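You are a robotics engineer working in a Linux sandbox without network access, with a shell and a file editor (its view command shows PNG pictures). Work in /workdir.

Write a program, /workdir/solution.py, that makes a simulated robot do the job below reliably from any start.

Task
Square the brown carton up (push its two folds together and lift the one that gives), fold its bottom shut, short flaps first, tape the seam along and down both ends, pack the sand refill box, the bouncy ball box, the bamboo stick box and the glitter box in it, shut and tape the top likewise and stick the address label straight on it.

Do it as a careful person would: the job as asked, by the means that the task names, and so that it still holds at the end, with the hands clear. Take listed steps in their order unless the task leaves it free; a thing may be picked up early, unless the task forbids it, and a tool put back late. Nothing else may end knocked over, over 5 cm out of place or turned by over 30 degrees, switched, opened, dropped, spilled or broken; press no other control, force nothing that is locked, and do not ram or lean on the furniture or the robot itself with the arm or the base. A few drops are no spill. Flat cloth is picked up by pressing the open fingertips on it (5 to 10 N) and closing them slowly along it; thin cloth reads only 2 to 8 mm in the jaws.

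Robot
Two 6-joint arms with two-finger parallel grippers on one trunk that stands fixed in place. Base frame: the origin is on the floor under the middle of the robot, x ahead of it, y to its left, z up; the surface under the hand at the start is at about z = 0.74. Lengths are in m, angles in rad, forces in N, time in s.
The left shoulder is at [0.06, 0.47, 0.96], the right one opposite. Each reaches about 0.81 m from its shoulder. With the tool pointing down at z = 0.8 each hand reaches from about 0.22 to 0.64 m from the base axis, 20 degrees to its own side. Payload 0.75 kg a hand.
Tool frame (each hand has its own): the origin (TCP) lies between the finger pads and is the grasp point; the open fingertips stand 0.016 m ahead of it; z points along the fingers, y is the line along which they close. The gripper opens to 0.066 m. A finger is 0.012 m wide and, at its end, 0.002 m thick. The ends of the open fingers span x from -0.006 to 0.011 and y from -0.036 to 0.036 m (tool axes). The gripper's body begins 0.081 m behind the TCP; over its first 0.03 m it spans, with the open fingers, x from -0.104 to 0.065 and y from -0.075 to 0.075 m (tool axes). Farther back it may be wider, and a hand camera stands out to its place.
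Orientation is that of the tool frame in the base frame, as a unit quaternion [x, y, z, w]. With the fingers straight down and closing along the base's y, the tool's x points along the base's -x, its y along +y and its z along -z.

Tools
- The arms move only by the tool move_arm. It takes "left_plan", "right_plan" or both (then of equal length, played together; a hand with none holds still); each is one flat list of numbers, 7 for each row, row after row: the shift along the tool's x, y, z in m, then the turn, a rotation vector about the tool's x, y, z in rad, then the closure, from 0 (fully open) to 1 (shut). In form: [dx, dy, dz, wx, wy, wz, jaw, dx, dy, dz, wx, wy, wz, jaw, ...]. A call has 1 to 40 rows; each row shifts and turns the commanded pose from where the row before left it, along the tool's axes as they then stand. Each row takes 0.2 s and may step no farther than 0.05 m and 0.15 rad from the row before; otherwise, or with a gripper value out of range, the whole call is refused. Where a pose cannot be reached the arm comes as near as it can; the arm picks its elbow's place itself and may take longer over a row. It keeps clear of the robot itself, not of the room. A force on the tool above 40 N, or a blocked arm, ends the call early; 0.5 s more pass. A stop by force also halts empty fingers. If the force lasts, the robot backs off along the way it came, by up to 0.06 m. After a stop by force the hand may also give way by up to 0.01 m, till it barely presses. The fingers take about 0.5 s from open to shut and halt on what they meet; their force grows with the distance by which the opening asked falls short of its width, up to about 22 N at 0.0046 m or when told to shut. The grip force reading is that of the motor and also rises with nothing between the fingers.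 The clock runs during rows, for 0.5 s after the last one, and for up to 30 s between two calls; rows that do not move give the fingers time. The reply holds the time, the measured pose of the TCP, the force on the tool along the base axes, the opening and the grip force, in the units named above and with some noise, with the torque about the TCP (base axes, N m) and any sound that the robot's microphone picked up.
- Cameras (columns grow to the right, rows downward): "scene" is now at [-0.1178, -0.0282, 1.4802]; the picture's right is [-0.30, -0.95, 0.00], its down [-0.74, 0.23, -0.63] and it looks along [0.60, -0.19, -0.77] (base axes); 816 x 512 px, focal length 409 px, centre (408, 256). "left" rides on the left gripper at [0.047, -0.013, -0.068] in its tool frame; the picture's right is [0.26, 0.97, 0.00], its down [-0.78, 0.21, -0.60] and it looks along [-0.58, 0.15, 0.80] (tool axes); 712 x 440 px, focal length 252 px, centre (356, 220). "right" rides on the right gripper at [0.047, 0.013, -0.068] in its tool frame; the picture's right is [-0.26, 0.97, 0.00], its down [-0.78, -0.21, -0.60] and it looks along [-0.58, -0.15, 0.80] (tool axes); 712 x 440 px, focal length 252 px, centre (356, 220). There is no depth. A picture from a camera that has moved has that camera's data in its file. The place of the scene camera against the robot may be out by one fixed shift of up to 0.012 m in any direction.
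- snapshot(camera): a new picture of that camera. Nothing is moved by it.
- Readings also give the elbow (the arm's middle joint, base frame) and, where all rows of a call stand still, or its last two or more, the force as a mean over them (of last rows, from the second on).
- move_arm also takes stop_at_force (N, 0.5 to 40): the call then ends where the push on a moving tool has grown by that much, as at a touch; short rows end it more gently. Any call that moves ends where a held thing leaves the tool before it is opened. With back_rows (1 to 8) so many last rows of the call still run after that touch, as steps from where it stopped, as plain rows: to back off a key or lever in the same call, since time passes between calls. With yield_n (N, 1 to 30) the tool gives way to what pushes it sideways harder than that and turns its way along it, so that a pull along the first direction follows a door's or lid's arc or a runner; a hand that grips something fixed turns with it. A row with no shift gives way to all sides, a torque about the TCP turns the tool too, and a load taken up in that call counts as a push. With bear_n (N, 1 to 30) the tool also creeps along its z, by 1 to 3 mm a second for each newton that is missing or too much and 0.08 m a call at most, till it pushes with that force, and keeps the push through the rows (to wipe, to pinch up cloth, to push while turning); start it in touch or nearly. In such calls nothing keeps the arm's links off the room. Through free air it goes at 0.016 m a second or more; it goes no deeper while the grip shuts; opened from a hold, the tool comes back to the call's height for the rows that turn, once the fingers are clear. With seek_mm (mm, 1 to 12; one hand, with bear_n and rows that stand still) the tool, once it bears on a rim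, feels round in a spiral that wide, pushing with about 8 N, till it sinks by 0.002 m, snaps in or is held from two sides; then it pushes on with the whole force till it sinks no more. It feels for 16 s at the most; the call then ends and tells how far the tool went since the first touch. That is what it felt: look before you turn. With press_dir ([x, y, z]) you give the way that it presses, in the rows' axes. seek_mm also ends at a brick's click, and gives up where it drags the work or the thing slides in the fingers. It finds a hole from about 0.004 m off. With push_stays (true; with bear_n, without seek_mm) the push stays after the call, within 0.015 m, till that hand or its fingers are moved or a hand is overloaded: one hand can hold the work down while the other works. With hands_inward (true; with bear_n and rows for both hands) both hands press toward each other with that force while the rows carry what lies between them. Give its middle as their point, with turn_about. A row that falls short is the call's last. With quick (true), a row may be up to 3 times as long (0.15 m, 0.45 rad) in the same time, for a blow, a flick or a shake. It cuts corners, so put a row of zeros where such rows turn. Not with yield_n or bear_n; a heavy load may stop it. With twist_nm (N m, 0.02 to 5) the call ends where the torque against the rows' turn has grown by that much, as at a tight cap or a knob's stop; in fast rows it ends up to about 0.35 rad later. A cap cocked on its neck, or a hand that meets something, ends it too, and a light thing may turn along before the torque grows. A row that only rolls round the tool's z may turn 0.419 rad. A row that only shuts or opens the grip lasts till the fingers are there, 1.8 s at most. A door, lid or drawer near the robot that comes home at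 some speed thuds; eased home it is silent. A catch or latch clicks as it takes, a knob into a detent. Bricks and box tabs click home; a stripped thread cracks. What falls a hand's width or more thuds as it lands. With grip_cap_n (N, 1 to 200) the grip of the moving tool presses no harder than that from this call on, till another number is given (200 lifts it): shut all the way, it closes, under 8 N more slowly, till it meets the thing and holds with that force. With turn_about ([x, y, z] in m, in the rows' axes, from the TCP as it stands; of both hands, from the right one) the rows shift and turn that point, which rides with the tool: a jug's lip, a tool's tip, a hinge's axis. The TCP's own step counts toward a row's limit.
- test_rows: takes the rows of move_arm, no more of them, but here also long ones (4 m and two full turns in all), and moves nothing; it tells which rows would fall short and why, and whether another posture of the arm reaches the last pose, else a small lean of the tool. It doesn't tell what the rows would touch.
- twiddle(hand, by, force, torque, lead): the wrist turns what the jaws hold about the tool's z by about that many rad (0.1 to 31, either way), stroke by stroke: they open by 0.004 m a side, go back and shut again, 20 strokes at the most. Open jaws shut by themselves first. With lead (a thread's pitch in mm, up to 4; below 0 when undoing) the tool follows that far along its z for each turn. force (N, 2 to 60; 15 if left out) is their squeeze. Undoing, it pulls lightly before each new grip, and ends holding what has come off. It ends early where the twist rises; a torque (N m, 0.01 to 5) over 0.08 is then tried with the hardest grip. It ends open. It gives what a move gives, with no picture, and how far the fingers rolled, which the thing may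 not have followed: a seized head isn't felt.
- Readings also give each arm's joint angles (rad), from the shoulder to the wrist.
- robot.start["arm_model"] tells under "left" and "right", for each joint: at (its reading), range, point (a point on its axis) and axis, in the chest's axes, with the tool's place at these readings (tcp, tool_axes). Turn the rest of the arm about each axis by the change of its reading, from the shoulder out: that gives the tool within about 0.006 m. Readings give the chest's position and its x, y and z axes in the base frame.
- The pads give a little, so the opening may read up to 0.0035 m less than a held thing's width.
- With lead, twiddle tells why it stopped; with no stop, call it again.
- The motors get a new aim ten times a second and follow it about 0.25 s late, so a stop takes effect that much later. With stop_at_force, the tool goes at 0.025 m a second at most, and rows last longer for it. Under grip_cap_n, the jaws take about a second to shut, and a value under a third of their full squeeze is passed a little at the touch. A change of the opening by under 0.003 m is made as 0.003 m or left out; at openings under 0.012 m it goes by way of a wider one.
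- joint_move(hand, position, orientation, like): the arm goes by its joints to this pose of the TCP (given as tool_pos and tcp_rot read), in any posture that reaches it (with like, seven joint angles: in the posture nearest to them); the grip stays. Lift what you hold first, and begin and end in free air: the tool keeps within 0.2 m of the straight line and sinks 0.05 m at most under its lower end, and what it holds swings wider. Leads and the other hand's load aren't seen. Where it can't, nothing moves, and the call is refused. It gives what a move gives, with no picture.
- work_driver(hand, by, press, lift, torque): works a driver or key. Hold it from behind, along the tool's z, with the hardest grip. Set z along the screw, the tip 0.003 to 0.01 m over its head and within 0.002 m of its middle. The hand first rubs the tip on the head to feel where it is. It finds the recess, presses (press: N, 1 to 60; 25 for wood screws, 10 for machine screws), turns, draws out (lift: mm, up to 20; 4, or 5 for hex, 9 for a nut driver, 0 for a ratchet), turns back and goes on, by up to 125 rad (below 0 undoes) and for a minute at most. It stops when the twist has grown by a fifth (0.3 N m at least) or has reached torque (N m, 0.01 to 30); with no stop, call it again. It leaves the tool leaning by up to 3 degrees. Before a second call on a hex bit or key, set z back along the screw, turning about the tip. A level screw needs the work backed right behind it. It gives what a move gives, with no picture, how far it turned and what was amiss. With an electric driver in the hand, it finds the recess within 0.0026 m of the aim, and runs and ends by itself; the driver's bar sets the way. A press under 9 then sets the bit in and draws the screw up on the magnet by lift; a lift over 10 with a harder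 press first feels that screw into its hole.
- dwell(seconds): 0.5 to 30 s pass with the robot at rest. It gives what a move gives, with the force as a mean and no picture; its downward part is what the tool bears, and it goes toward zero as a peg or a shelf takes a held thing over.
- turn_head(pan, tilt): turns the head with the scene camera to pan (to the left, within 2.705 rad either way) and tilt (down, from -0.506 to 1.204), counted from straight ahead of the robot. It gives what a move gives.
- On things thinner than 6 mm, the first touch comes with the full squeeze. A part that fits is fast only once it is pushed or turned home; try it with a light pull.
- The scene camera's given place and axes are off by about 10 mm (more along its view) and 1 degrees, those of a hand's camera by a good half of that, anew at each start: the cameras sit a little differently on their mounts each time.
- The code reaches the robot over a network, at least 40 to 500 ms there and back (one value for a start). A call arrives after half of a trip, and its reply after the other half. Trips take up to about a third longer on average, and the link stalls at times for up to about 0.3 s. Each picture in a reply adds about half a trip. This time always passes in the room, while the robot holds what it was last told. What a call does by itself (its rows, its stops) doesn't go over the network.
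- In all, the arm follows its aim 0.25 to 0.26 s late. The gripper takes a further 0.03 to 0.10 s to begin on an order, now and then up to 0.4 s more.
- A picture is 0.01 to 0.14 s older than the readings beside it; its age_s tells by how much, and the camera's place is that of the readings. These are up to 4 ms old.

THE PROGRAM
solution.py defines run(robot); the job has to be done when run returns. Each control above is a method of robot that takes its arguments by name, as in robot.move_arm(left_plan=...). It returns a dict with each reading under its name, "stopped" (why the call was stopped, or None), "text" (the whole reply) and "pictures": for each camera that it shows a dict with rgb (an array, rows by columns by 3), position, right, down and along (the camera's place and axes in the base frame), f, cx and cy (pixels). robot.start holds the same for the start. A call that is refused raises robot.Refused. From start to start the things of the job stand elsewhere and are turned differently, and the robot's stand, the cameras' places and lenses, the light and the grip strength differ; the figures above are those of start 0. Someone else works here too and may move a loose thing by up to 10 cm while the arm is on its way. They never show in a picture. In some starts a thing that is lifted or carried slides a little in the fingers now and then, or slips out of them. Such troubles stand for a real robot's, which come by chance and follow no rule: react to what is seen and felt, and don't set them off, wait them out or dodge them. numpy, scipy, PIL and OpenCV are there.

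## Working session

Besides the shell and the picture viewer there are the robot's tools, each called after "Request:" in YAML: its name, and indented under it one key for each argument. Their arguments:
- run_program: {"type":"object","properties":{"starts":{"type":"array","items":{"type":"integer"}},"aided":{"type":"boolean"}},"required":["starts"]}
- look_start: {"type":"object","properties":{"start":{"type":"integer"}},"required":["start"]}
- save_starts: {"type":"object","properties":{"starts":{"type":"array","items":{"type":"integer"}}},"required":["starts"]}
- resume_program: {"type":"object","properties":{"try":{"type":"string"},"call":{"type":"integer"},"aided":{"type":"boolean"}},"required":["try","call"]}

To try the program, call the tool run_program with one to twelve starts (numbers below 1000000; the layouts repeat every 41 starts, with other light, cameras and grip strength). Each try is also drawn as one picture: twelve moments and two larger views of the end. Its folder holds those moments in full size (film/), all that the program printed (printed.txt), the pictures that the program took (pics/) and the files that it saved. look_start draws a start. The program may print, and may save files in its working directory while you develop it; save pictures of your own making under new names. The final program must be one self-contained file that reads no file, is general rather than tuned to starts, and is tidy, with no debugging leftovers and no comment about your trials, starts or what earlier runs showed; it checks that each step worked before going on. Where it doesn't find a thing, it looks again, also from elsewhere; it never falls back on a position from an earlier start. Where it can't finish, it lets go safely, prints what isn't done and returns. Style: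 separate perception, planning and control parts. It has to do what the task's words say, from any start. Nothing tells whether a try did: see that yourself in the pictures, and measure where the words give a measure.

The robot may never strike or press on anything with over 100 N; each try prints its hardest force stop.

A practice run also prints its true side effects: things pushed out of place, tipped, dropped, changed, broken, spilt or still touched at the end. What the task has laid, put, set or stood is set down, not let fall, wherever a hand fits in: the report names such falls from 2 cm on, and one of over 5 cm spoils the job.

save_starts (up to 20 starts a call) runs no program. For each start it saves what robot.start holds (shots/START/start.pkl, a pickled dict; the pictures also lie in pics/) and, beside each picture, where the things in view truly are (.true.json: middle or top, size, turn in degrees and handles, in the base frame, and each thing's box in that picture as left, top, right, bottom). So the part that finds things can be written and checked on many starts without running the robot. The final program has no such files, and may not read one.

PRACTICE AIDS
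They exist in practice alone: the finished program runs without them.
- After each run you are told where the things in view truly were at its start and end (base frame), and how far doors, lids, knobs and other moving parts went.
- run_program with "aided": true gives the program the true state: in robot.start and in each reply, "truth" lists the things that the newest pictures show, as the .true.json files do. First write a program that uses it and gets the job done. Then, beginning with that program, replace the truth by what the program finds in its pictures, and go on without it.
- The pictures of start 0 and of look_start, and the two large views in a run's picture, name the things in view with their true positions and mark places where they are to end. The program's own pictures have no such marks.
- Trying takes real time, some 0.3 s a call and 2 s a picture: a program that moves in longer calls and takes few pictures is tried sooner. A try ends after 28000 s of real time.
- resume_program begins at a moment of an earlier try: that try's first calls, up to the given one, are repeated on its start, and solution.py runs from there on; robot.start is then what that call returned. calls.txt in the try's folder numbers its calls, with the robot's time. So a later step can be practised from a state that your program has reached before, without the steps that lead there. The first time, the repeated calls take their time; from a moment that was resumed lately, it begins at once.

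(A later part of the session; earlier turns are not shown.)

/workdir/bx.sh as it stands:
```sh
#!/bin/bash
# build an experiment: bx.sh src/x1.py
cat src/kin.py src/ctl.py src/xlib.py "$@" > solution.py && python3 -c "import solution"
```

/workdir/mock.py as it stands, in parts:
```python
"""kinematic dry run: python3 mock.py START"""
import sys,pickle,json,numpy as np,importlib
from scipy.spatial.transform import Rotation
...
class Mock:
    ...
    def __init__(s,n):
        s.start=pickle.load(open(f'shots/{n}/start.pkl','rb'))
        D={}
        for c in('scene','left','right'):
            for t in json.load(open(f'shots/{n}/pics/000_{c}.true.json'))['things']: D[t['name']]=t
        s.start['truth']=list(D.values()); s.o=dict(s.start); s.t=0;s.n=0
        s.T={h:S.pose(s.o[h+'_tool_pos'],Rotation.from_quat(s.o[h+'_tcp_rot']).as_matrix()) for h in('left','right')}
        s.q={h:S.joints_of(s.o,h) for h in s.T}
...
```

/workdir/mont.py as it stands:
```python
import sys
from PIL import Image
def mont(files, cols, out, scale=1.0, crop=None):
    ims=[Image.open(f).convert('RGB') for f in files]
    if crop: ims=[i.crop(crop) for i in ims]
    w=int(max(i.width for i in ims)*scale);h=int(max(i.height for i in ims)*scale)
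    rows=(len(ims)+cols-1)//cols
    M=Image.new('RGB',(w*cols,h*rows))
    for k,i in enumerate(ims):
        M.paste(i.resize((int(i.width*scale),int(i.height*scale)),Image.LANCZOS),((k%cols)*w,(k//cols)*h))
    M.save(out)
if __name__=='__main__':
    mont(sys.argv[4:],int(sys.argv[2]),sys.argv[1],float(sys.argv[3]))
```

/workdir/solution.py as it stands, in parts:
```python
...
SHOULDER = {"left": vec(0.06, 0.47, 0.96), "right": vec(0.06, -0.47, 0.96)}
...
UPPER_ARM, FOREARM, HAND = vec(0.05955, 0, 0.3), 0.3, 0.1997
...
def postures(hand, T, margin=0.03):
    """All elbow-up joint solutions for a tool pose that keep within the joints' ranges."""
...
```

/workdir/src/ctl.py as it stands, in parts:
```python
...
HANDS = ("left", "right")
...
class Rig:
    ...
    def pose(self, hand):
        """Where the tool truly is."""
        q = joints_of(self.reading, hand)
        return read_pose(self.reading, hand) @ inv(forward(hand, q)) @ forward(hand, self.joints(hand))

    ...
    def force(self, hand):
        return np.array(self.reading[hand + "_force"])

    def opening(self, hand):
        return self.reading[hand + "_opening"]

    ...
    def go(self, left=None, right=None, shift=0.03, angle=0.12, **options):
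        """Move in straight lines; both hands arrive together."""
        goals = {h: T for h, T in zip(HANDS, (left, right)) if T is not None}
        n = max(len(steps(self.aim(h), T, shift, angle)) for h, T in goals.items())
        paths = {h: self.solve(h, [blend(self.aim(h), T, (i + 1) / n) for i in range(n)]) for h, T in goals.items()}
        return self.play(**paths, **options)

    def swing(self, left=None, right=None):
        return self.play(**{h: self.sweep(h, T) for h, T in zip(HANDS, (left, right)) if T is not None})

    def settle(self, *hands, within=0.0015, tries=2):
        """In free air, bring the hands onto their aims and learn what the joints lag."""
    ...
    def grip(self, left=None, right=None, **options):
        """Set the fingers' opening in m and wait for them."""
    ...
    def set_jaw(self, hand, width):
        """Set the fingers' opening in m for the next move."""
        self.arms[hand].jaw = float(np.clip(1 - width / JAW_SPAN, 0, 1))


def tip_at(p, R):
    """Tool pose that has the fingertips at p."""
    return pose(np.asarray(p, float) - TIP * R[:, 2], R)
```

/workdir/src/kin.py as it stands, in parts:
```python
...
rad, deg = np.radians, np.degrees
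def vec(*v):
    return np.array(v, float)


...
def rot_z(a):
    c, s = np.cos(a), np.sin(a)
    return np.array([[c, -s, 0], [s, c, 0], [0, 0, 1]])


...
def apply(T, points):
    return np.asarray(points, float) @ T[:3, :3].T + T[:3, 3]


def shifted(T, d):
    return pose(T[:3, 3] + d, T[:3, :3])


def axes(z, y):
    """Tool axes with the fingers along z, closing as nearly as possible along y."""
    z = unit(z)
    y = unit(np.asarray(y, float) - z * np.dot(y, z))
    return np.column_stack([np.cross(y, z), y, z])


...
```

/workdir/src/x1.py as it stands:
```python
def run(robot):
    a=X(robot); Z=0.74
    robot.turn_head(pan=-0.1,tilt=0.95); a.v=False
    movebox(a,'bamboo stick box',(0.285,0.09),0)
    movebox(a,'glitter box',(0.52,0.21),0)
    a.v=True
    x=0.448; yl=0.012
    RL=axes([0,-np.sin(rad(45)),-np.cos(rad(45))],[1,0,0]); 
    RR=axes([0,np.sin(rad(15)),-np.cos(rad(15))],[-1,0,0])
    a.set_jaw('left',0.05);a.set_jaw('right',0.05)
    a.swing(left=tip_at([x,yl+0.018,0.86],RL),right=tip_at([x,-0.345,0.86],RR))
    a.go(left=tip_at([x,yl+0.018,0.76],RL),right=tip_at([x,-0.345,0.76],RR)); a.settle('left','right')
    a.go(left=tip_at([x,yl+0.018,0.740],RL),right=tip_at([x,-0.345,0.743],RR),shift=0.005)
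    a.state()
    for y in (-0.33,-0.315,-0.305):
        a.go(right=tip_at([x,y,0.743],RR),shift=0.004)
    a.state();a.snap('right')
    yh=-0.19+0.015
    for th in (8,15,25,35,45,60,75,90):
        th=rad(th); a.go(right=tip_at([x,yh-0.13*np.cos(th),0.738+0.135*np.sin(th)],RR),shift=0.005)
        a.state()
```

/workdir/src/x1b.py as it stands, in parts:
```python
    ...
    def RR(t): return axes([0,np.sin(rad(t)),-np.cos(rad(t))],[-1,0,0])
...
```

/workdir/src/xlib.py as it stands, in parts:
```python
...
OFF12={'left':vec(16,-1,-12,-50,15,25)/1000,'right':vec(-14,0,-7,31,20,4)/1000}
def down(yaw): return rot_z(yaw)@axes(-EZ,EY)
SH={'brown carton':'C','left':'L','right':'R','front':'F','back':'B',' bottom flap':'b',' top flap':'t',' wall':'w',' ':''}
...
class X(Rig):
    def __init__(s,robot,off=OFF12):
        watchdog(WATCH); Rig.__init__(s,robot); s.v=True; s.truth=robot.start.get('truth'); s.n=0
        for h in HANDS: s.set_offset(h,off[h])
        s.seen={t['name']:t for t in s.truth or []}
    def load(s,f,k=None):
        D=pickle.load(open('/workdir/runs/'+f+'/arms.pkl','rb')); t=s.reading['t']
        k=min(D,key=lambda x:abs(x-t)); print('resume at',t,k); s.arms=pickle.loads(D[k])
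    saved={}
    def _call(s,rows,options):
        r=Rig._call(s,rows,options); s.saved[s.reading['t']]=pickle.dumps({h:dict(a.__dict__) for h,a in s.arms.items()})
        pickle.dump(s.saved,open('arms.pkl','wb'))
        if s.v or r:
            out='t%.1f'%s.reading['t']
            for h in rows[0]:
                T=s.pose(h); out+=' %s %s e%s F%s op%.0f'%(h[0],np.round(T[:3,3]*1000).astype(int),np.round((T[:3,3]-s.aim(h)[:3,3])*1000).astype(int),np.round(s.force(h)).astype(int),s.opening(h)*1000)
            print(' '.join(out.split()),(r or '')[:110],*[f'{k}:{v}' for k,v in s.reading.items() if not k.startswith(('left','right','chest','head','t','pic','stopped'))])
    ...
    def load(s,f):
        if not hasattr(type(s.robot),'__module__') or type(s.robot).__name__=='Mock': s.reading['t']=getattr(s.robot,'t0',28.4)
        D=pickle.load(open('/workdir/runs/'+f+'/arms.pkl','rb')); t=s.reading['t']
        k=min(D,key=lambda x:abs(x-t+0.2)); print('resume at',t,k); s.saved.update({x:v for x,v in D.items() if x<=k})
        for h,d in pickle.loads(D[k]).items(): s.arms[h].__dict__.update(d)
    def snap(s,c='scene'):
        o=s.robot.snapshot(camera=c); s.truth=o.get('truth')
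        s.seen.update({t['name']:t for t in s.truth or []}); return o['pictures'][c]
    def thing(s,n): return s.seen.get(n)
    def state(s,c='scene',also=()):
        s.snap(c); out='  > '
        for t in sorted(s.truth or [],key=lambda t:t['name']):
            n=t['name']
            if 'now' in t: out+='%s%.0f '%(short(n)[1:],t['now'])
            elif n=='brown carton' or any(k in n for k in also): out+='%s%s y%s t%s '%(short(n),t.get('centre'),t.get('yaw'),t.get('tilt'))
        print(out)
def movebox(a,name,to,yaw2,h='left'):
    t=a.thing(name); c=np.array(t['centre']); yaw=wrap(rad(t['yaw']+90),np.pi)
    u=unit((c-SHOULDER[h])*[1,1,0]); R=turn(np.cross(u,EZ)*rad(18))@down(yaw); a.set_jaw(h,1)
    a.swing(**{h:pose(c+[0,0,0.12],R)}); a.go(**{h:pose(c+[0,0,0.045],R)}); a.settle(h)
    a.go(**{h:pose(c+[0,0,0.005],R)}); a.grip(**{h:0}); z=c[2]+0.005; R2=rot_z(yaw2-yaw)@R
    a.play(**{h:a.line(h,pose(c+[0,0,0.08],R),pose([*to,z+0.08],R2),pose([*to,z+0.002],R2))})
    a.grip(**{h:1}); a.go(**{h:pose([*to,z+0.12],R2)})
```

View /workdir/v/a.png

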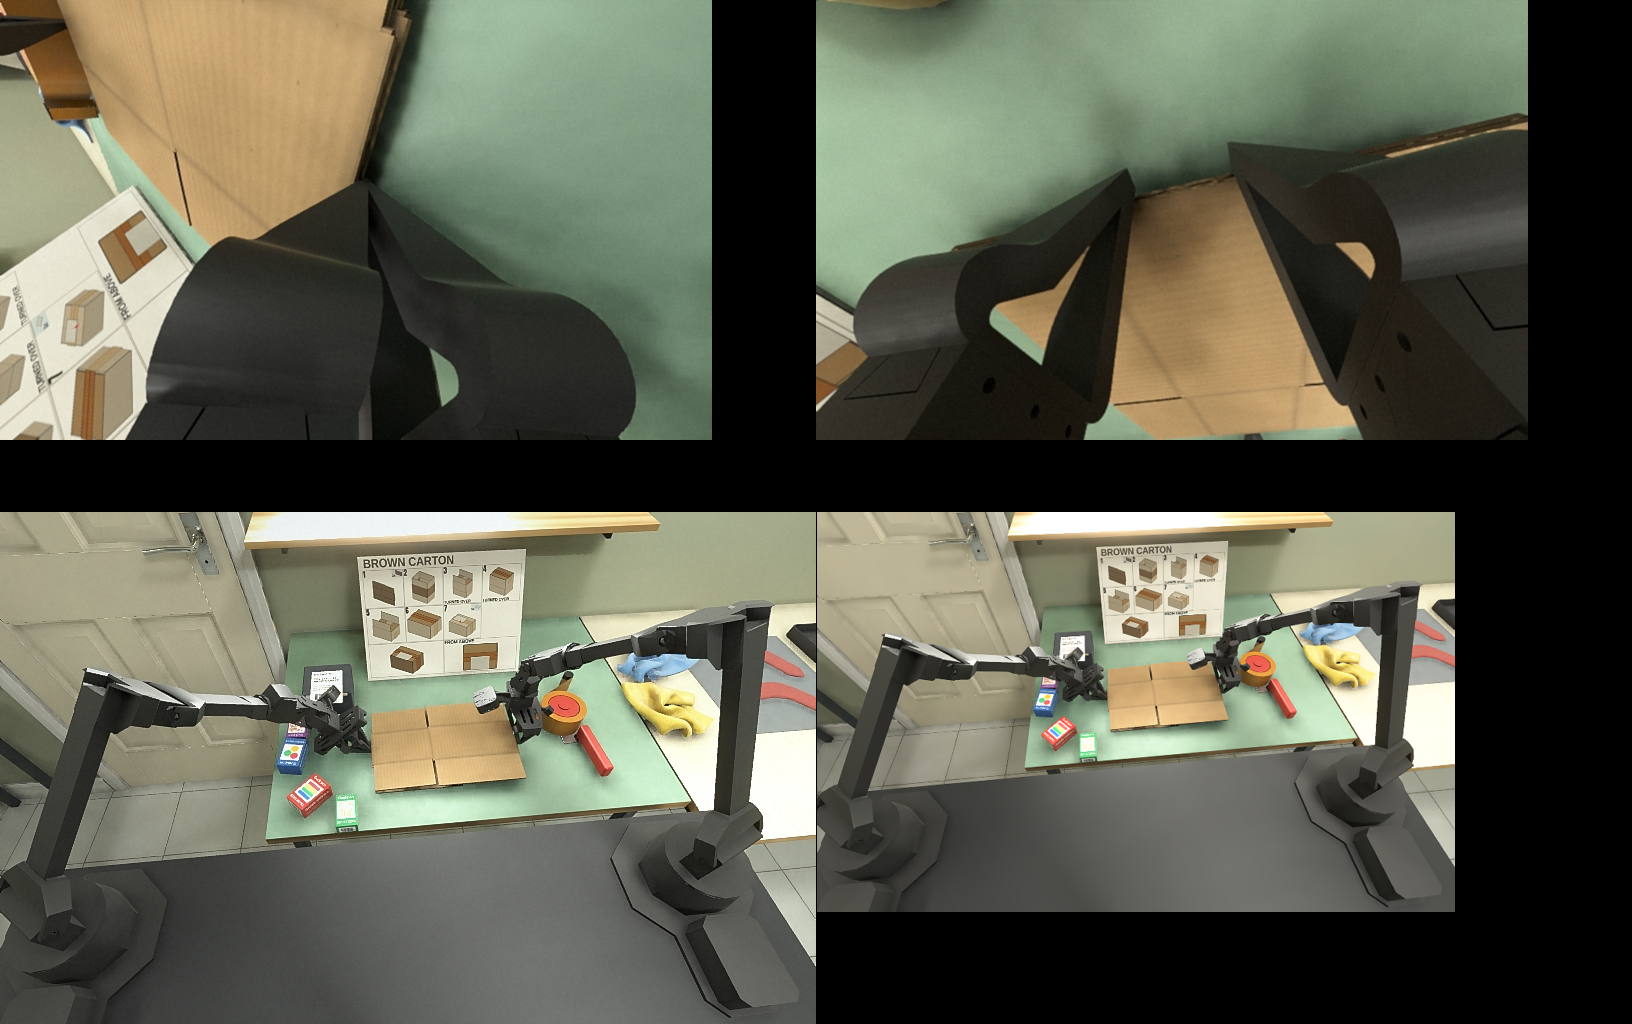

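```bash
cd /workdir && python3 - <<'E'
import json
D={}
for c in('scene','left','right'):
    for t in json.load(open(f'shots/12/pics/000_{c}.true.json'))['things']: D[t['name']]=t
for n,t in D.items(): print({k:v for k,v in t.items() if k!='box'})
E
cat an3.py an4.py
```

```text
{'name': 'brown carton', 'centre': [0.448, -0.09, 0.742], 'size': [0.2, 0.101, 0.004], 'yaw': -90.0, 'tilt': 0, 'foot_top_z': [0.74, 0.743]}
{'name': 'sand refill box', 'centre': [0.334, 0.169, 0.758], 'size': [0.05, 0.08, 0.036], 'yaw': -137.0, 'tilt': 0, 'foot_top_z': [0.74, 0.776]}
{'name': 'brown carton inside', 'top': [0.403, -0.09, 0.813], 'size': [0.188, 0.128], 'yaw': -90.0}
{'name': 'bouncy ball box', 'centre': [0.451, 0.213, 0.757], 'size': [0.05, 0.08, 0.034], 'yaw': 78.0, 'tilt': 0, 'foot_top_z': [0.74, 0.774]}
{'name': 'bamboo stick box', 'centre': [0.372, 0.082, 0.755], 'size': [0.044, 0.074, 0.03], 'yaw': -92.0, 'tilt': 0, 'foot_top_z': [0.74, 0.77]}
{'name': 'glitter box', 'centre': [0.512, 0.047, 0.756], 'size': [0.046, 0.07, 0.032], 'yaw': 73.0, 'tilt': 0, 'foot_top_z': [0.74, 0.772]}
{'name': 'address label', 'centre': [0.608, 0.13, 0.815], 'size': [0.076, 0.114, 0.0], 'yaw': -90.0, 'tilt': 0, 'foot_top_z': [0.814, 0.816]}
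{'name': 'brown carton back wall', 'centre': [0.448, -0.23, 0.751], 'moves': 'turns', 'axis': [-1.0, 0.0, 0.0], 'pivot': [0.448, -0.33, 0.749], 'now': 178.0, 'shut_open': [90.0, 0.0]}
{'name': 'brown carton back bottom flap', 'centre': [0.362, -0.23, 0.751], 'handles': [[0.334, -0.262, 0.751]], 'moves': 'turns', 'axis': [0.0, -1.0, 0.0], 'pivot': [0.397, -0.23, 0.751], 'now': 0.0, 'shut_open': [90.0, 0.0]}
{'name': 'brown carton back top flap', 'centre': [0.534, -0.23, 0.751], 'handles': [[0.562, -0.23, 0.751]], 'moves': 'turns', 'axis': [0.0, 1.0, 0.0], 'pivot': [0.499, -0.23, 0.751], 'now': 0.0, 'shut_open': [90.0, 0.0]}
{'name': 'brown carton front bottom flap', 'centre': [0.362, -0.09, 0.742], 'handles': [[0.334, -0.058, 0.742]], 'moves': 'turns', 'axis': [0.0, 1.0, 0.0], 'pivot': [0.397, -0.09, 0.742], 'now': 0.0, 'shut_open': [90.0, 0.0]}
{'name': 'brown carton left wall', 'centre': [0.448, -0.06, 0.748], 'moves': 'turns', 'axis': [-1.0, 0.0, 0.0], 'pivot': [0.448, -0.13, 0.749], 'now': 2.0, 'shut_open': [90.0, 0.0]}
{'name': 'brown carton left bottom flap', 'centre': [0.366, -0.06, 0.748], 'handles': [[0.338, -0.082, 0.749]], 'moves': 'turns', 'axis': [0.0, -1.0, 0.03], 'pivot': [0.401, -0.06, 0.748], 'now': 0.0, 'shut_open': [90.0, 0.0]}
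{'name': 'brown carton front top flap', 'centre': [0.534, -0.09, 0.742], 'handles': [[0.562, -0.09, 0.742]], 'moves': 'turns', 'axis': [0.0, -1.0, 0.0], 'pivot': [0.499, -0.09, 0.742], 'now': 0.0, 'shut_open': [90.0, 0.0]}
{'name': 'brown carton left top flap', 'centre': [0.53, -0.06, 0.748], 'handles': [[0.558, -0.06, 0.748]], 'moves': 'turns', 'axis': [0.0, 1.0, -0.03], 'pivot': [0.495, -0.06, 0.748], 'now': 0.0, 'shut_open': [90.0, 0.0]}
{'name': 'red tape gun', 'centre': [0.472, -0.453, 0.769], 'size': [0.307, 0.125, 0.058], 'yaw': 5.0, 'tilt': 0, 'foot_top_z': [0.74, 0.798], 'handles': [[0.38, -0.478, 0.769]]}
from solution import *
from cam import *
from scipy.optimize import least_squares
from scipy.ndimage import map_coordinates, gaussian_filter
import glob
def campose(c): 
    R=np.array([c['right'],c['down'],c['along']]).T; u,s,v=np.linalg.svd(R); return pose(c['position'],u@v)
def pr(T,c,P):
    d=apply(inv(T),P); z=np.maximum(d[:,2],1e-3); return np.stack([c['cx']+c['f']*d[:,0]/z,c['cy']+c['f']*d[:,1]/z],1)
def model(m):
    a,b,yr,yl,ys,yw,ylw=m
    E=[((0.448+a,-0.14,.753),(0.448+a,-0.32,.753),(1,0,0)),((0.448-a,-0.14,.753),(0.448-a,-0.32,.753),(-1,0,0)),
       ((0.448+.055,yr,.753),(0.448+.115,yr,.753),(0,-1,0)),((0.448-.055,yr,.753),(0.448-.115,yr,.753),(0,-1,0)),
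       ((0.448-.045,yw,.753),(0.448+.045,yw,.753),(0,-1,0)),
       ((0.448+.055,yl,.748),(0.448+.11,yl,.748),(0,1,0)),((0.448-.055,yl,.748),(0.448-.11,yl,.748),(0,1,0)),
       ((0.448+b,-0.12,.752),(0.448+b,0,.748),(1,0,0)),((0.448-b,-0.12,.752),(0.448-b,0,.748),(-1,0,0))]
    P=[];N=[];D=[]
    for p,q,n in E:
        p=np.array(p);q=np.array(q)
        for t in np.linspace(0,1,12): P.append(p+(q-p)*t);N.append(n);D.append(unit(q-p))
    return np.array(P),np.array(N,float),np.array(D)
M0=[0.121,0.117,-0.327,0.004,0,-0.331,0]
def match(T,c,w,m=M0):
    P,N,D=model(m); uv=pr(T,c,P); t=pr(T,c,P+D*0.002)-uv; n=np.stack([t[:,1],-t[:,0]],1); n/=np.linalg.norm(n,axis=1)[:,None]
    n*=np.sign(((pr(T,c,P+N*0.002)-uv)*n).sum(1))[:,None]
    s=np.arange(-w-9,w+9.1,0.5); S=uv[:,None]+n[:,None]*s[None,:,None]
    im=c['im']; f=lambda I:map_coordinates(I,[S[...,1]-.5,S[...,0]-.5],order=1,cval=np.nan)
    B=f(im[...,0]-im[...,2]); C=f((im[...,0]-im[...,1])/(im[...,0]+im[...,1]+20))
    g=np.nan_to_num(B[:,16:-20]-B[:,20:-16]); ok=(C[:,10:-26]>0.04)&(C[:,36:]<-0.03)
    g=np.where(ok,g,0); i=g.argmax(1); good=g.max(1)>15
    return good,uv+n*s[i+18][:,None],n
out={}
for d in sorted(glob.glob('runs/009*')):
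    log,rec=pickle.load(open(d+'/sysid.pkl','rb')); L=[]
    for h,c,o in rec:
        c['im']=gaussian_filter(c['rgb'].astype(float),(0.7,0.7,0)); T0=campose(c); x=np.zeros(6)
        F=lambda x:T0@pose(x[:3],turn(x[3:]))
        P=model(M0)[0]
        for w in (50,35,20,10,5):
            g,uv,n=match(F(x),c,w)
            r=least_squares(lambda x:np.r_[((pr(F(x),c,P[g])-uv[g])*n[g]).sum(1),x[:3]/0.01,x[3:]/0.05],x,loss='soft_l1',f_scale=w/10); x=r.x
        L.append((h,c,o,T0,g,uv,n,F(x)))
    out[d]=L
for L in out.values():
    for l in L: l[1].pop('im');l[1].pop('rgb')
pickle.dump(out,open('v/cal.pkl','wb'))
for d,L in out.items():
    for h,c,o,T0,g,uv,n,T in L[::2]:
        if h=='scene': print(d[-2:],h,g.sum(),(T[:3,3]-T0[:3,3])*1000,deg(turn_of(T[:3,:3]@T0[:3,:3].T))); continue
        A=tool_of(o,h); B=T@inv(T0)@A; D=inv(A)@B
        if d.endswith('21'): print(h[0],g.sum(),'base',np.round((B[:3,3]-A[:3,3])*1000),deg(turn_of(B[:3,:3]@A[:3,:3].T)).round(1),'tool',np.round(D[:3,3]*1000),deg(turn_of(D[:3,:3])).round(1))
exec(open('an3.py').read().split('out={}')[0])
out=pickle.load(open('v/cal.pkl','rb'))
def grav(h,q):
    T,e,w,ax=chain(h,q); S=SHOULDER[h]
    ms=[((S+e)/2,0.8),((e+w)/2,0.75),(w+0.09*T[:3,2]-0.015*T[:3,0],0.75)]
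    org=[S,S,e,e,w,w]; first=[0,0,1,1,2,2]
    return np.array([sum(np.cross(p-org[j],[0,0,-9.81*m])@ax[j] for p,m in ms[first[j]:]) for j in range(6)])
def fit(use):
  tot=[]
  for d,L in out.items():
    for h in HANDS:
        S=[l for l in L if l[0]==h and l[4].sum()>35]
        pre=[(joints_of(o,h),inv(tool_of(o,h))@T0,grav(h,joints_of(o,h))) for _,c,o,T0,*r in S]
        P=model(M0)[0]
        sig=np.r_[[0.03]*6,[0.004]*3,[0.012]*3,[0.005]*3,[0.04]*3,[0.02]*6,[0.02]*6]*np.repeat(np.array(use)+1e-6,[6,6,6,6,6])
        def res(x,full=True):
            x=x*sig; R=[]
            for (q,C,tau),(_,c,o,T0,g,uv,n,_) in zip(pre,S):
                dq=x[:6]+x[18:24]*tau+x[24:30]*np.tanh(tau/0.05)
                T=tool_of(o,h)@inv(forward(h,q))@forward(h,q+dq)@pose(x[12:15],turn(x[15:18]))@C@pose(x[6:9],turn(x[9:12]))
                R.append(((pr(T,c,P[g])-uv[g])*n[g]).sum(1))
            return np.concatenate(R)
        r=least_squares(lambda x:np.r_[res(x),x*2],np.zeros(30),loss='soft_l1'); x=r.x*sig*1000
        print(d[-2:],h[0],'med px %.2f'%np.median(np.abs(res(r.x))),*[np.round(x[k*6:k*6+6]).astype(int) for k in range(5) if use[k]])
for use in ([1,1,0,0,0],[0,1,1,0,0],[1,1,1,0,0],[1,1,1,1,1]): print(use); fit(use)
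```

```bash
cd /workdir && cat > /tmp/pre.py <<'E'
import re
s=open('an3.py').read().replace('from solution import *',"exec(open('src/kin.py').read()+open('src/ctl.py').read()); import pickle; tool_of=read_pose")
open('an3.py','w').write(s)
s=open('an4.py').read().replace("for use in ([1,1,0,0,0],[0,1,1,0,0],[1,1,1,0,0],[1,1,1,1,1])","for use in ([1,1,0,0,0],)")
open('an4.py','w').write(s)
E
python3 /tmp/pre.py; timeout 300 python3 an4.py; python3 - <<'E'
import pickle
for n in (12,21,24):
    s=pickle.load(open(f'/workdir/shots/{n}/start.pkl','rb')); print(n,s['left_tool_pos'],s['right_tool_pos'],s['pictures']['scene']['f'],s['pictures']['scene']['position'])
E
```

```text
[1, 1, 0, 0, 0]
12 l med px 0.38 [ 16  -1 -12 -50  15  20] [-1 -3  3  0  2 12]
12 r med px 0.37 [-14   0  -7  31  20   2] [ -2   8  -5 -11 -14  -3]
21 l med px 0.67 [ 11  -9   5 -67 -28 -71] [  0   1   5 -16   2  -2]
21 r med px 1.23 [  8 -13  26  13 -66  30] [ 2  1  8 -5  3 13]
24 l med px 0.59 [ -9   8 -17  41  20 -82] [ 7 -3  3  0 -1 -4]
24 r med px 0.44 [-13  -4   1  24   4  24] [-2 -4 -1 -9 -3  3]
12 [0.332, 0.1246, 1.0051] [0.4118, -0.2109, 0.9825] 392.0 [-0.1106 -0.0086  1.4845]
21 [0.3764, 0.183, 0.9949] [0.3354, -0.1144, 1.0543] 322.9 [-0.1257  0.0333  1.4736]
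24 [0.3148, 0.1625, 1.0773] [0.3289, -0.1305, 0.9889] 364.1 [-0.1192 -0.0119  1.4745]
```

```bash
cd /workdir && ls runs/009_start12/pics | head -60 | tr '\n' ' '; ls runs/00[3-7]*/pics | tr '\n' ' ' | cut -c1-1500; ls v
```

```text
000_left.json 000_left.png 000_right.json 000_right.png 000_scene.json 000_scene.png 010_left.json 010_left.png 012_left.json 012_left.png 015_left.json 015_left.png 021_left.json 021_left.png 023_left.json 023_left.png 028_left.json 028_left.png 034_left.json 034_left.png 037_left.json 037_left.png 039_left.json 039_left.png 045_left.json 045_left.png 050_left.json 050_left.png 060_right.json 060_right.png 063_right.json 063_right.png 065_right.json 065_right.png 071_right.json 071_right.png 074_right.json 074_right.png 079_right.json 079_right.png 085_right.json 085_right.png 087_right.json 087_right.png 090_right.json 090_right.png 096_right.json 096_right.png 101_right.json 101_right.png 103_scene.json 103_scene.png runs/003_start1/pics: 000_left.json 000_left.png 000_right.json 000_right.png 000_scene.json 000_scene.png  runs/004_start12/pics: 000_left.json 000_left.png 000_right.json 000_right.png 000_scene.json 000_scene.png 007_scene.json 007_scene.png 009_right.json 009_right.png 011_right.json 011_right.png 014_right.json 014_right.png 016_right.json 016_right.png 020_right.json 020_right.png 025_right.json 025_right.png 029_left.json 029_left.png 031_left.json 031_left.png 036_scene.json 036_scene.png  runs/005_start12/pics: 000_left.json 000_left.png 000_right.json 000_right.png 000_scene.json 000_scene.png 006_left.json 006_left.png 007_right.json 007_right.png 015_left.json 015_left.png 016_right.json 016_right.png 017_scene.json 017_scene.png 019_scene.json 019_scene.png 021_scene.json 021_scene.png 023_scene.json 023_scene.png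 025_scene.json 025_scene.png 027_scene.json 027_scene.png 029_scene.json 029_scene.png 030_left.json 030_left.png 031_right.json 031_right.png  runs/006_start12/pics: 000_left.json 000_left.png 000_right.json 000_right.png 000_scene.json 000_scene.png  runs/007_start12/pics: 000_left.json 000_left.png 000_right.json 000_right.png 000_scene.json 000_scene.png 029_left.json 029_left.png 030_right.json 030_right.png 031_scene.json 031_scene.png 039_left.json 039_left.png 040_right.json 040_right.png 041_scene.json 041_scene.png 
a.png
b.png
cal.pkl
```

```bash
cd /workdir && python3 mont.py v/a.png 2 1.0 runs/004_start12/pics/016_right.png runs/004_start12/pics/020_right.png runs/004_start12/pics/025_right.png runs/004_start12/pics/014_right.png
```

```text
(no output)
```

View /workdir/v/a.png

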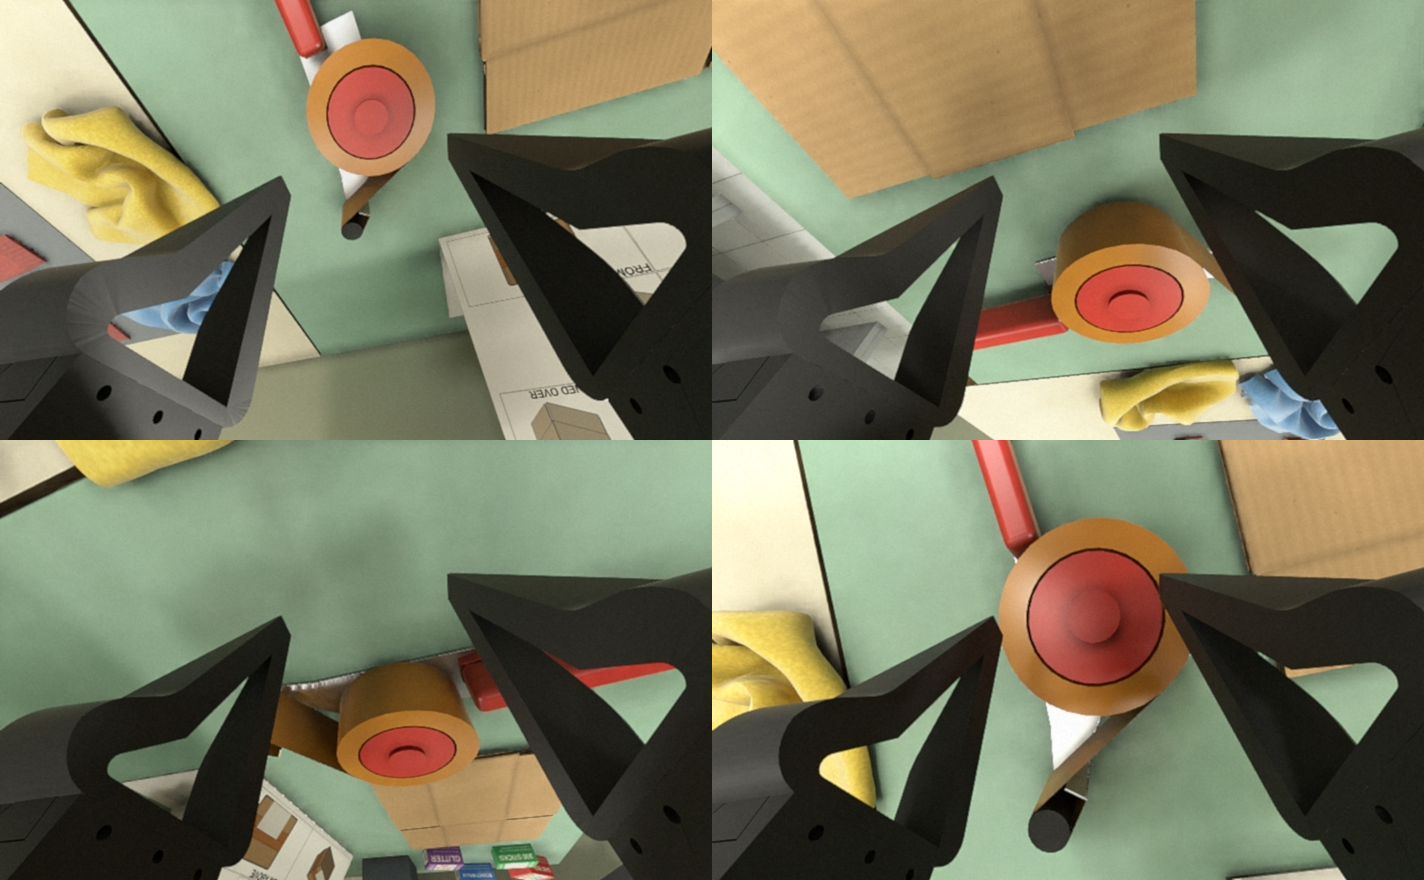

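```bash
cd /workdir && python3 - <<'E'
s=open('src/xlib.py').read()
s=s.replace("def down(yaw)","""OFFS={12:OFF12,21:{'left':vec(11,-9,5,-67,-28,-71)/1000,'right':vec(8,-13,26,13,-66,30)/1000},24:{'left':vec(-9,8,-17,41,20,-82)/1000,'right':vec(-13,-4,1,24,4,24)/1000}}
def which(robot):
    p=robot.start['left_tool_pos']; return min({12:[0.332,0.1246,1.0051],21:[0.3764,0.183,0.9949],24:[0.3148,0.1625,1.0773]}.items(),key=lambda kv:np.linalg.norm(vec(*kv[1])-p))[0]
def down(yaw)""")
a=s.index("    def load(s,f,k=None):"); b=s.index("    saved={}")
s=s[:a]+s[b:]
s=s.replace("""        if not hasattr(type(s.robot),'__module__') or type(s.robot).__name__=='Mock': s.reading['t']=getattr(s.robot,'t0',28.4)
""","")
s=s.replace("s.v=True","s.v=False")
s=s.replace("print(out)\n","print('t%.0f'%s.reading['t'],out,*[h[0]+str(np.round(s.pose(h)[:3,3]*1000).astype(int))+'F'+str(np.round(s.force(h)).astype(int)) for h in HANDS])\n")
open('src/xlib.py','w').write(s)
m=open('mock.py').read()
m=m.replace("s.o=dict(s.start); s.t=0;s.n=0","s.t=float(os.environ.get('T0',0)); s.start['t']=s.t; s.o=dict(s.start); s.n=0").replace("import sys,","import os,sys,")
open('mock.py','w').write(m)
E
cat > src/x3.py <<'E'
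def lean(t,side): return axes([0,side*np.sin(rad(t)),-np.cos(rad(t))],[0,1,0])
def opened(a): return a.thing('brown carton left wall')['now']>4 or a.thing('brown carton back wall')['now']<176
def expB(a):
    movebox(a,'bamboo stick box',(0.30,0.07),rad(0)); movebox(a,'glitter box',(0.53,0.18),rad(0))
    x=0.448; a.set_jaw('left',0);a.set_jaw('right',0)
    for tl,tr in ((22,18),(16,12),(28,24),(28,12)):
        a.state(); c=a.thing('brown carton')['centre']; x=c[0]; yl=c[1]+0.1; yr=yl-0.34
        print('variant',tl,tr); RL,RR=lean(tl,-1),lean(tr,1)
        a.swing(left=tip_at([x,yl+0.015,0.80],RL),right=tip_at([x,yr-0.015,0.80],RR))
        a.go(left=tip_at([x,yl+0.012,0.755],RL),right=tip_at([x,yr-0.012,0.755],RR)); a.settle('left','right')
        a.go(left=tip_at([x,yl+0.012,0.740],RL),right=tip_at([x,yr-0.012,0.743],RR),shift=0.005)
        for d,dz in ((0.015,0),(0.033,0.002),(0.038,0.02)):
            a.go(left=tip_at([x,yl-d,0.738],RL),right=tip_at([x,yr+d,0.743+dz],RR),shift=0.005); a.state()
        if opened(a): return
        a.go(left=tip_at([x,yl-0.01,0.738],RL),right=tip_at([x,yr+0.01,0.743],RR),shift=0.005)
        a.go(left=tip_at([x,yl+0.015,0.75],RL),right=tip_at([x,yr-0.015,0.75],RR),shift=0.01)
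def expA(a):
    a.set_jaw('left',0);a.set_jaw('right',0)
    RL=axes([np.sin(rad(20)),0,-np.cos(rad(20))],[-1,0,0]); RR=lean(25,1)
    for z in (0.7475,0.7495,0.7455):
        a.state(); c=a.thing('brown carton')['centre']; xe=c[0]-0.1205; yl=c[1]+0.1; yr=yl-0.34; x=c[0]-0.04; y=yl-0.10
        print('variant',z)
        a.swing(left=tip_at([xe-0.015,y,0.80],RL),right=tip_at([x,yr-0.015,0.80],RR))
        a.go(left=tip_at([xe-0.012,y,z],RL),right=tip_at([x,yr-0.012,0.755],RR),shift=0.01); a.settle('left','right')
        a.go(left=tip_at([xe+0.008,y,z],RL),shift=0.004); a.state(); a.snap('left')
        a.go(left=tip_at([xe+0.008,y,0.734],RL),right=tip_at([x,yr-0.012,0.742],RR),shift=0.004); a.state(); a.snap('left')
        for dy,dz in ((0.004,0),(0.008,0.015),(0.014,0.035)):
            a.go(right=tip_at([x,yr+dy,0.742+dz],RR),shift=0.004); a.state()
        a.snap('left')
        ok=opened(a)
        a.go(right=tip_at([x,yr-0.02,0.77],RR),shift=0.006); a.state()
        a.go(left=tip_at([xe-0.02,y,0.76],RL),shift=0.01); a.state()
        if ok: return
def expC(a):
    g=a.thing('red tape gun'); h=np.array(g['handles'][0]); yaw=rad(g['yaw']); G=pose(h,rot_z(yaw))
    for t,along in ((45,0.03),(0,0.045)):
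        a.state(also=['gun']); g=a.thing('red tape gun'); h=np.array(g['handles'][0]); yaw=rad(g['yaw']); G=pose(h,rot_z(yaw))
        R=G[:3,:3]@axes([np.sin(rad(t)),0,-np.cos(rad(t))],[0,1,0]); p=apply(G,[along,0,-0.006]); T=pose(p,R)
        a.set_jaw('right',1); a.swing(right=shifted(T,[0,0,0.1])); a.go(right=shifted(T,[0,0,0.04])); a.settle('right'); a.snap('right')
        a.go(right=T); a.settle('right'); a.snap('right'); a.grip(right=0); a.state(also=['gun']); print('open',a.opening('right'),a.reading['right_grasp_force'])
        a.go(right=shifted(T,[0,0,0.08]),shift=0.015); a.state(also=['gun']); a.snap('right'); print(a.thing('red tape gun'))
        a.robot.dwell(seconds=4); a.state(also=['gun'])
        a.go(right=shifted(T,[0,0,0.0]),shift=0.01); a.grip(right=1); a.go(right=shifted(T,[0,0,0.1]))
def run(robot):
    n=which(robot); a=X(robot,OFFS[n]); {12:expB,21:expC,24:expA}[n](a)
E
./bx.sh src/x3.py && for s in 12 21 24; do timeout 100 python3 mock.py $s; done
```

```text
mock t 75 calls 58

mock t 0 calls 0

mock t 8 calls 5Traceback (most recent call last):
  File "/workdir/mock.py", line 38, in <module>
    with contextlib.redirect_stdout(b): S.run(m)
                                        ~~~~~^^^
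  File "/workdir/solution.py", line 430, in run
    n=which(robot); a=X(robot,OFFS[n]); {12:expB,21:expC,24:expA}[n](a)
                                        ~~~~~~~~~~~~~~~~~~~~~~~~~~~~^^^
  File "/workdir/solution.py", line 420, in expC
    g=a.thing('red tape gun'); h=np.array(g['handles'][0]); yaw=rad(g['yaw']); G=pose(h,rot_z(yaw))
                                          ~^^^^^^^^^^^
TypeError: 'NoneType' object is not subscriptable
Traceback (most recent call last):
  File "/workdir/mock.py", line 38, in <module>
    with contextlib.redirect_stdout(b): S.run(m)
                                        ~~~~~^^^
  File "/workdir/solution.py", line 430, in run
    n=which(robot); a=X(robot,OFFS[n]); {12:expB,21:expC,24:expA}[n](a)
                                        ~~~~~~~~~~~~~~~~~~~~~~~~~~~~^^^
  File "/workdir/solution.py", line 411, in expA
    a.go(left=tip_at([xe+0.008,y,0.734],RL),right=tip_at([x,yr-0.012,0.742],RR),shift=0.004); a.state(); a.snap('left')
    ~~~~^^^^^^^^^^^^^^^^^^^^^^^^^^^^^^^^^^^^^^^^^^^^^^^^^^^^^^^^^^^^^^^^^^^^^^^^^^^^^^^^^^^^
  File "/workdir/solution.py", line 295, in go
    paths = {h: self.solve(h, [blend(self.aim(h), T, (i + 1) / n) for i in range(n)]) for h, T in goals.items()}
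                ~~~~~~~~~~^^^^^^^^^^^^^^^^^^^^^^^^^^^^^^^^^^^^^^^^^^^^^^^^^^^^^^^^^^^
  File "/workdir/solution.py", line 229, in solve
    raise Trouble(f"the {hand} hand cannot reach {np.round(T[:3, 3], 2)}")
solution.Trouble: the left hand cannot reach [ 0.33 -0.09  0.75]
```

```bash
cd /workdir && python3 - <<'E'
s=open('src/xlib.py').read()
s=s.replace("s.seen={t['name']:t for t in s.truth or []}","s.seen={t['name']:t for c in ('scene','left','right') for t in json.load(open(f'/workdir/shots/12/pics/000_{c}.true.json'))['things']}; s.seen.update({t['name']:t for t in s.truth or []})")
open('src/xlib.py','w').write(s)
E
sed -i 's/RL=axes(\[np.sin(rad(20)),0,-np.cos(rad(20))\],\[-1,0,0\])/RL=axes([np.sin(rad(20)),0,-np.cos(rad(20))],[1,0,0])/' src/x3.py
./bx.sh src/x3.py && for s in 12 21 24; do timeout 100 python3 mock.py $s 2>&1 | tail -3; done
```

```text
mock t 75 calls 58

mock t 31 calls 24
  File "/workdir/solution.py", line 229, in solve
    raise Trouble(f"the {hand} hand cannot reach {np.round(T[:3, 3], 2)}")
solution.Trouble: the left hand cannot reach [ 0.33 -0.09  0.75]
```

```bash
cd /workdir && python3 - <<'E'
from solution import *
for y in (1,-1):
  RL=axes([np.sin(rad(20)),0,-np.cos(rad(20))],[y,0,0])
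  for z in (0.7475,0.734):
    T=tip_at([0.3355,-0.09,z],RL); print(y,z,postures('left',T,0),np.linalg.norm(T[:3,3]-HAND*T[:3,2]-SHOULDER['left']))
E
timeout 100 python3 mock.py 24 v 2>&1 | head -20
```

```text
1 0.7475 [array([-1.225,  1.206,  0.57 ,  0.345,  1.261,  0.257]), array([-1.225,  1.206,  0.57 , -2.797, -1.261, -2.885])] 0.5953063789114372
1 0.734 [] 0.5956817597664483
-1 0.7475 [array([-1.225,  1.206,  0.57 ,  0.345,  1.261, -2.885]), array([-1.225,  1.206,  0.57 , -2.797, -1.261,  0.257])] 0.5953063789114372
-1 0.734 [] 0.5956817597664483
t0   > C[0.448, -0.09, 0.742] y-90.0 t0 Bb0 Bt0 Bw178 Fb0 Ft0 Lb0 Lt0 Lw2  l[ 318  165 1079]F[0 1 1] r[ 329 -132  990]F[ 0  0 -1]
variant 0.7475
t8   > C[0.448, -0.09, 0.742] y-90.0 t0 Bb0 Bt0 Bw178 Fb0 Ft0 Lb0 Lt0 Lw2  l[331 -88 753]F[0 1 1] r[ 398 -349  759]F[ 0  0 -1]
mock t 8 calls 5
Traceback (most recent call last):
  File "/workdir/mock.py", line 38, in <module>
    with contextlib.redirect_stdout(b): S.run(m)
                                        ~~~~~^^^
  File "/workdir/solution.py", line 430, in run
    n=which(robot); a=X(robot,OFFS[n]); {12:expB,21:expC,24:expA}[n](a)
                                        ~~~~~~~~~~~~~~~~~~~~~~~~~~~~^^^
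  File "/workdir/solution.py", line 411, in expA
    a.go(left=tip_at([xe+0.008,y,0.734],RL),right=tip_at([x,yr-0.012,0.742],RR),shift=0.004); a.state(); a.snap('left')
    ~~~~^^^^^^^^^^^^^^^^^^^^^^^^^^^^^^^^^^^^^^^^^^^^^^^^^^^^^^^^^^^^^^^^^^^^^^^^^^^^^^^^^^^^
  File "/workdir/solution.py", line 295, in go
    paths = {h: self.solve(h, [blend(self.aim(h), T, (i + 1) / n) for i in range(n)]) for h, T in goals.items()}
                ~~~~~~~~~~^^^^^^^^^^^^^^^^^^^^^^^^^^^^^^^^^^^^^^^^^^^^^^^^^^^^^^^^^^^
  File "/workdir/solution.py", line 229, in solve
    raise Trouble(f"the {hand} hand cannot reach {np.round(T[:3, 3], 2)}")
solution.Trouble: the left hand cannot reach [ 0.33 -0.09  0.75]
```

```bash
cd /workdir && sed -i 's/RL=axes(\[np.sin(rad(20)),0,-np.cos(rad(20))\],\[1,0,0\])/RL=axes([np.sin(rad(20)),-0.06,-np.cos(rad(20))],[1,0,0])/; s/y=yl-0.10/y=yl-0.085/' src/x3.py
./bx.sh src/x3.py && for s in 12 21 24; do timeout 100 python3 mock.py $s 2>&1 | tail -3; done
```

```text
mock t 75 calls 58

mock t 31 calls 24

mock t 48 calls 33
```

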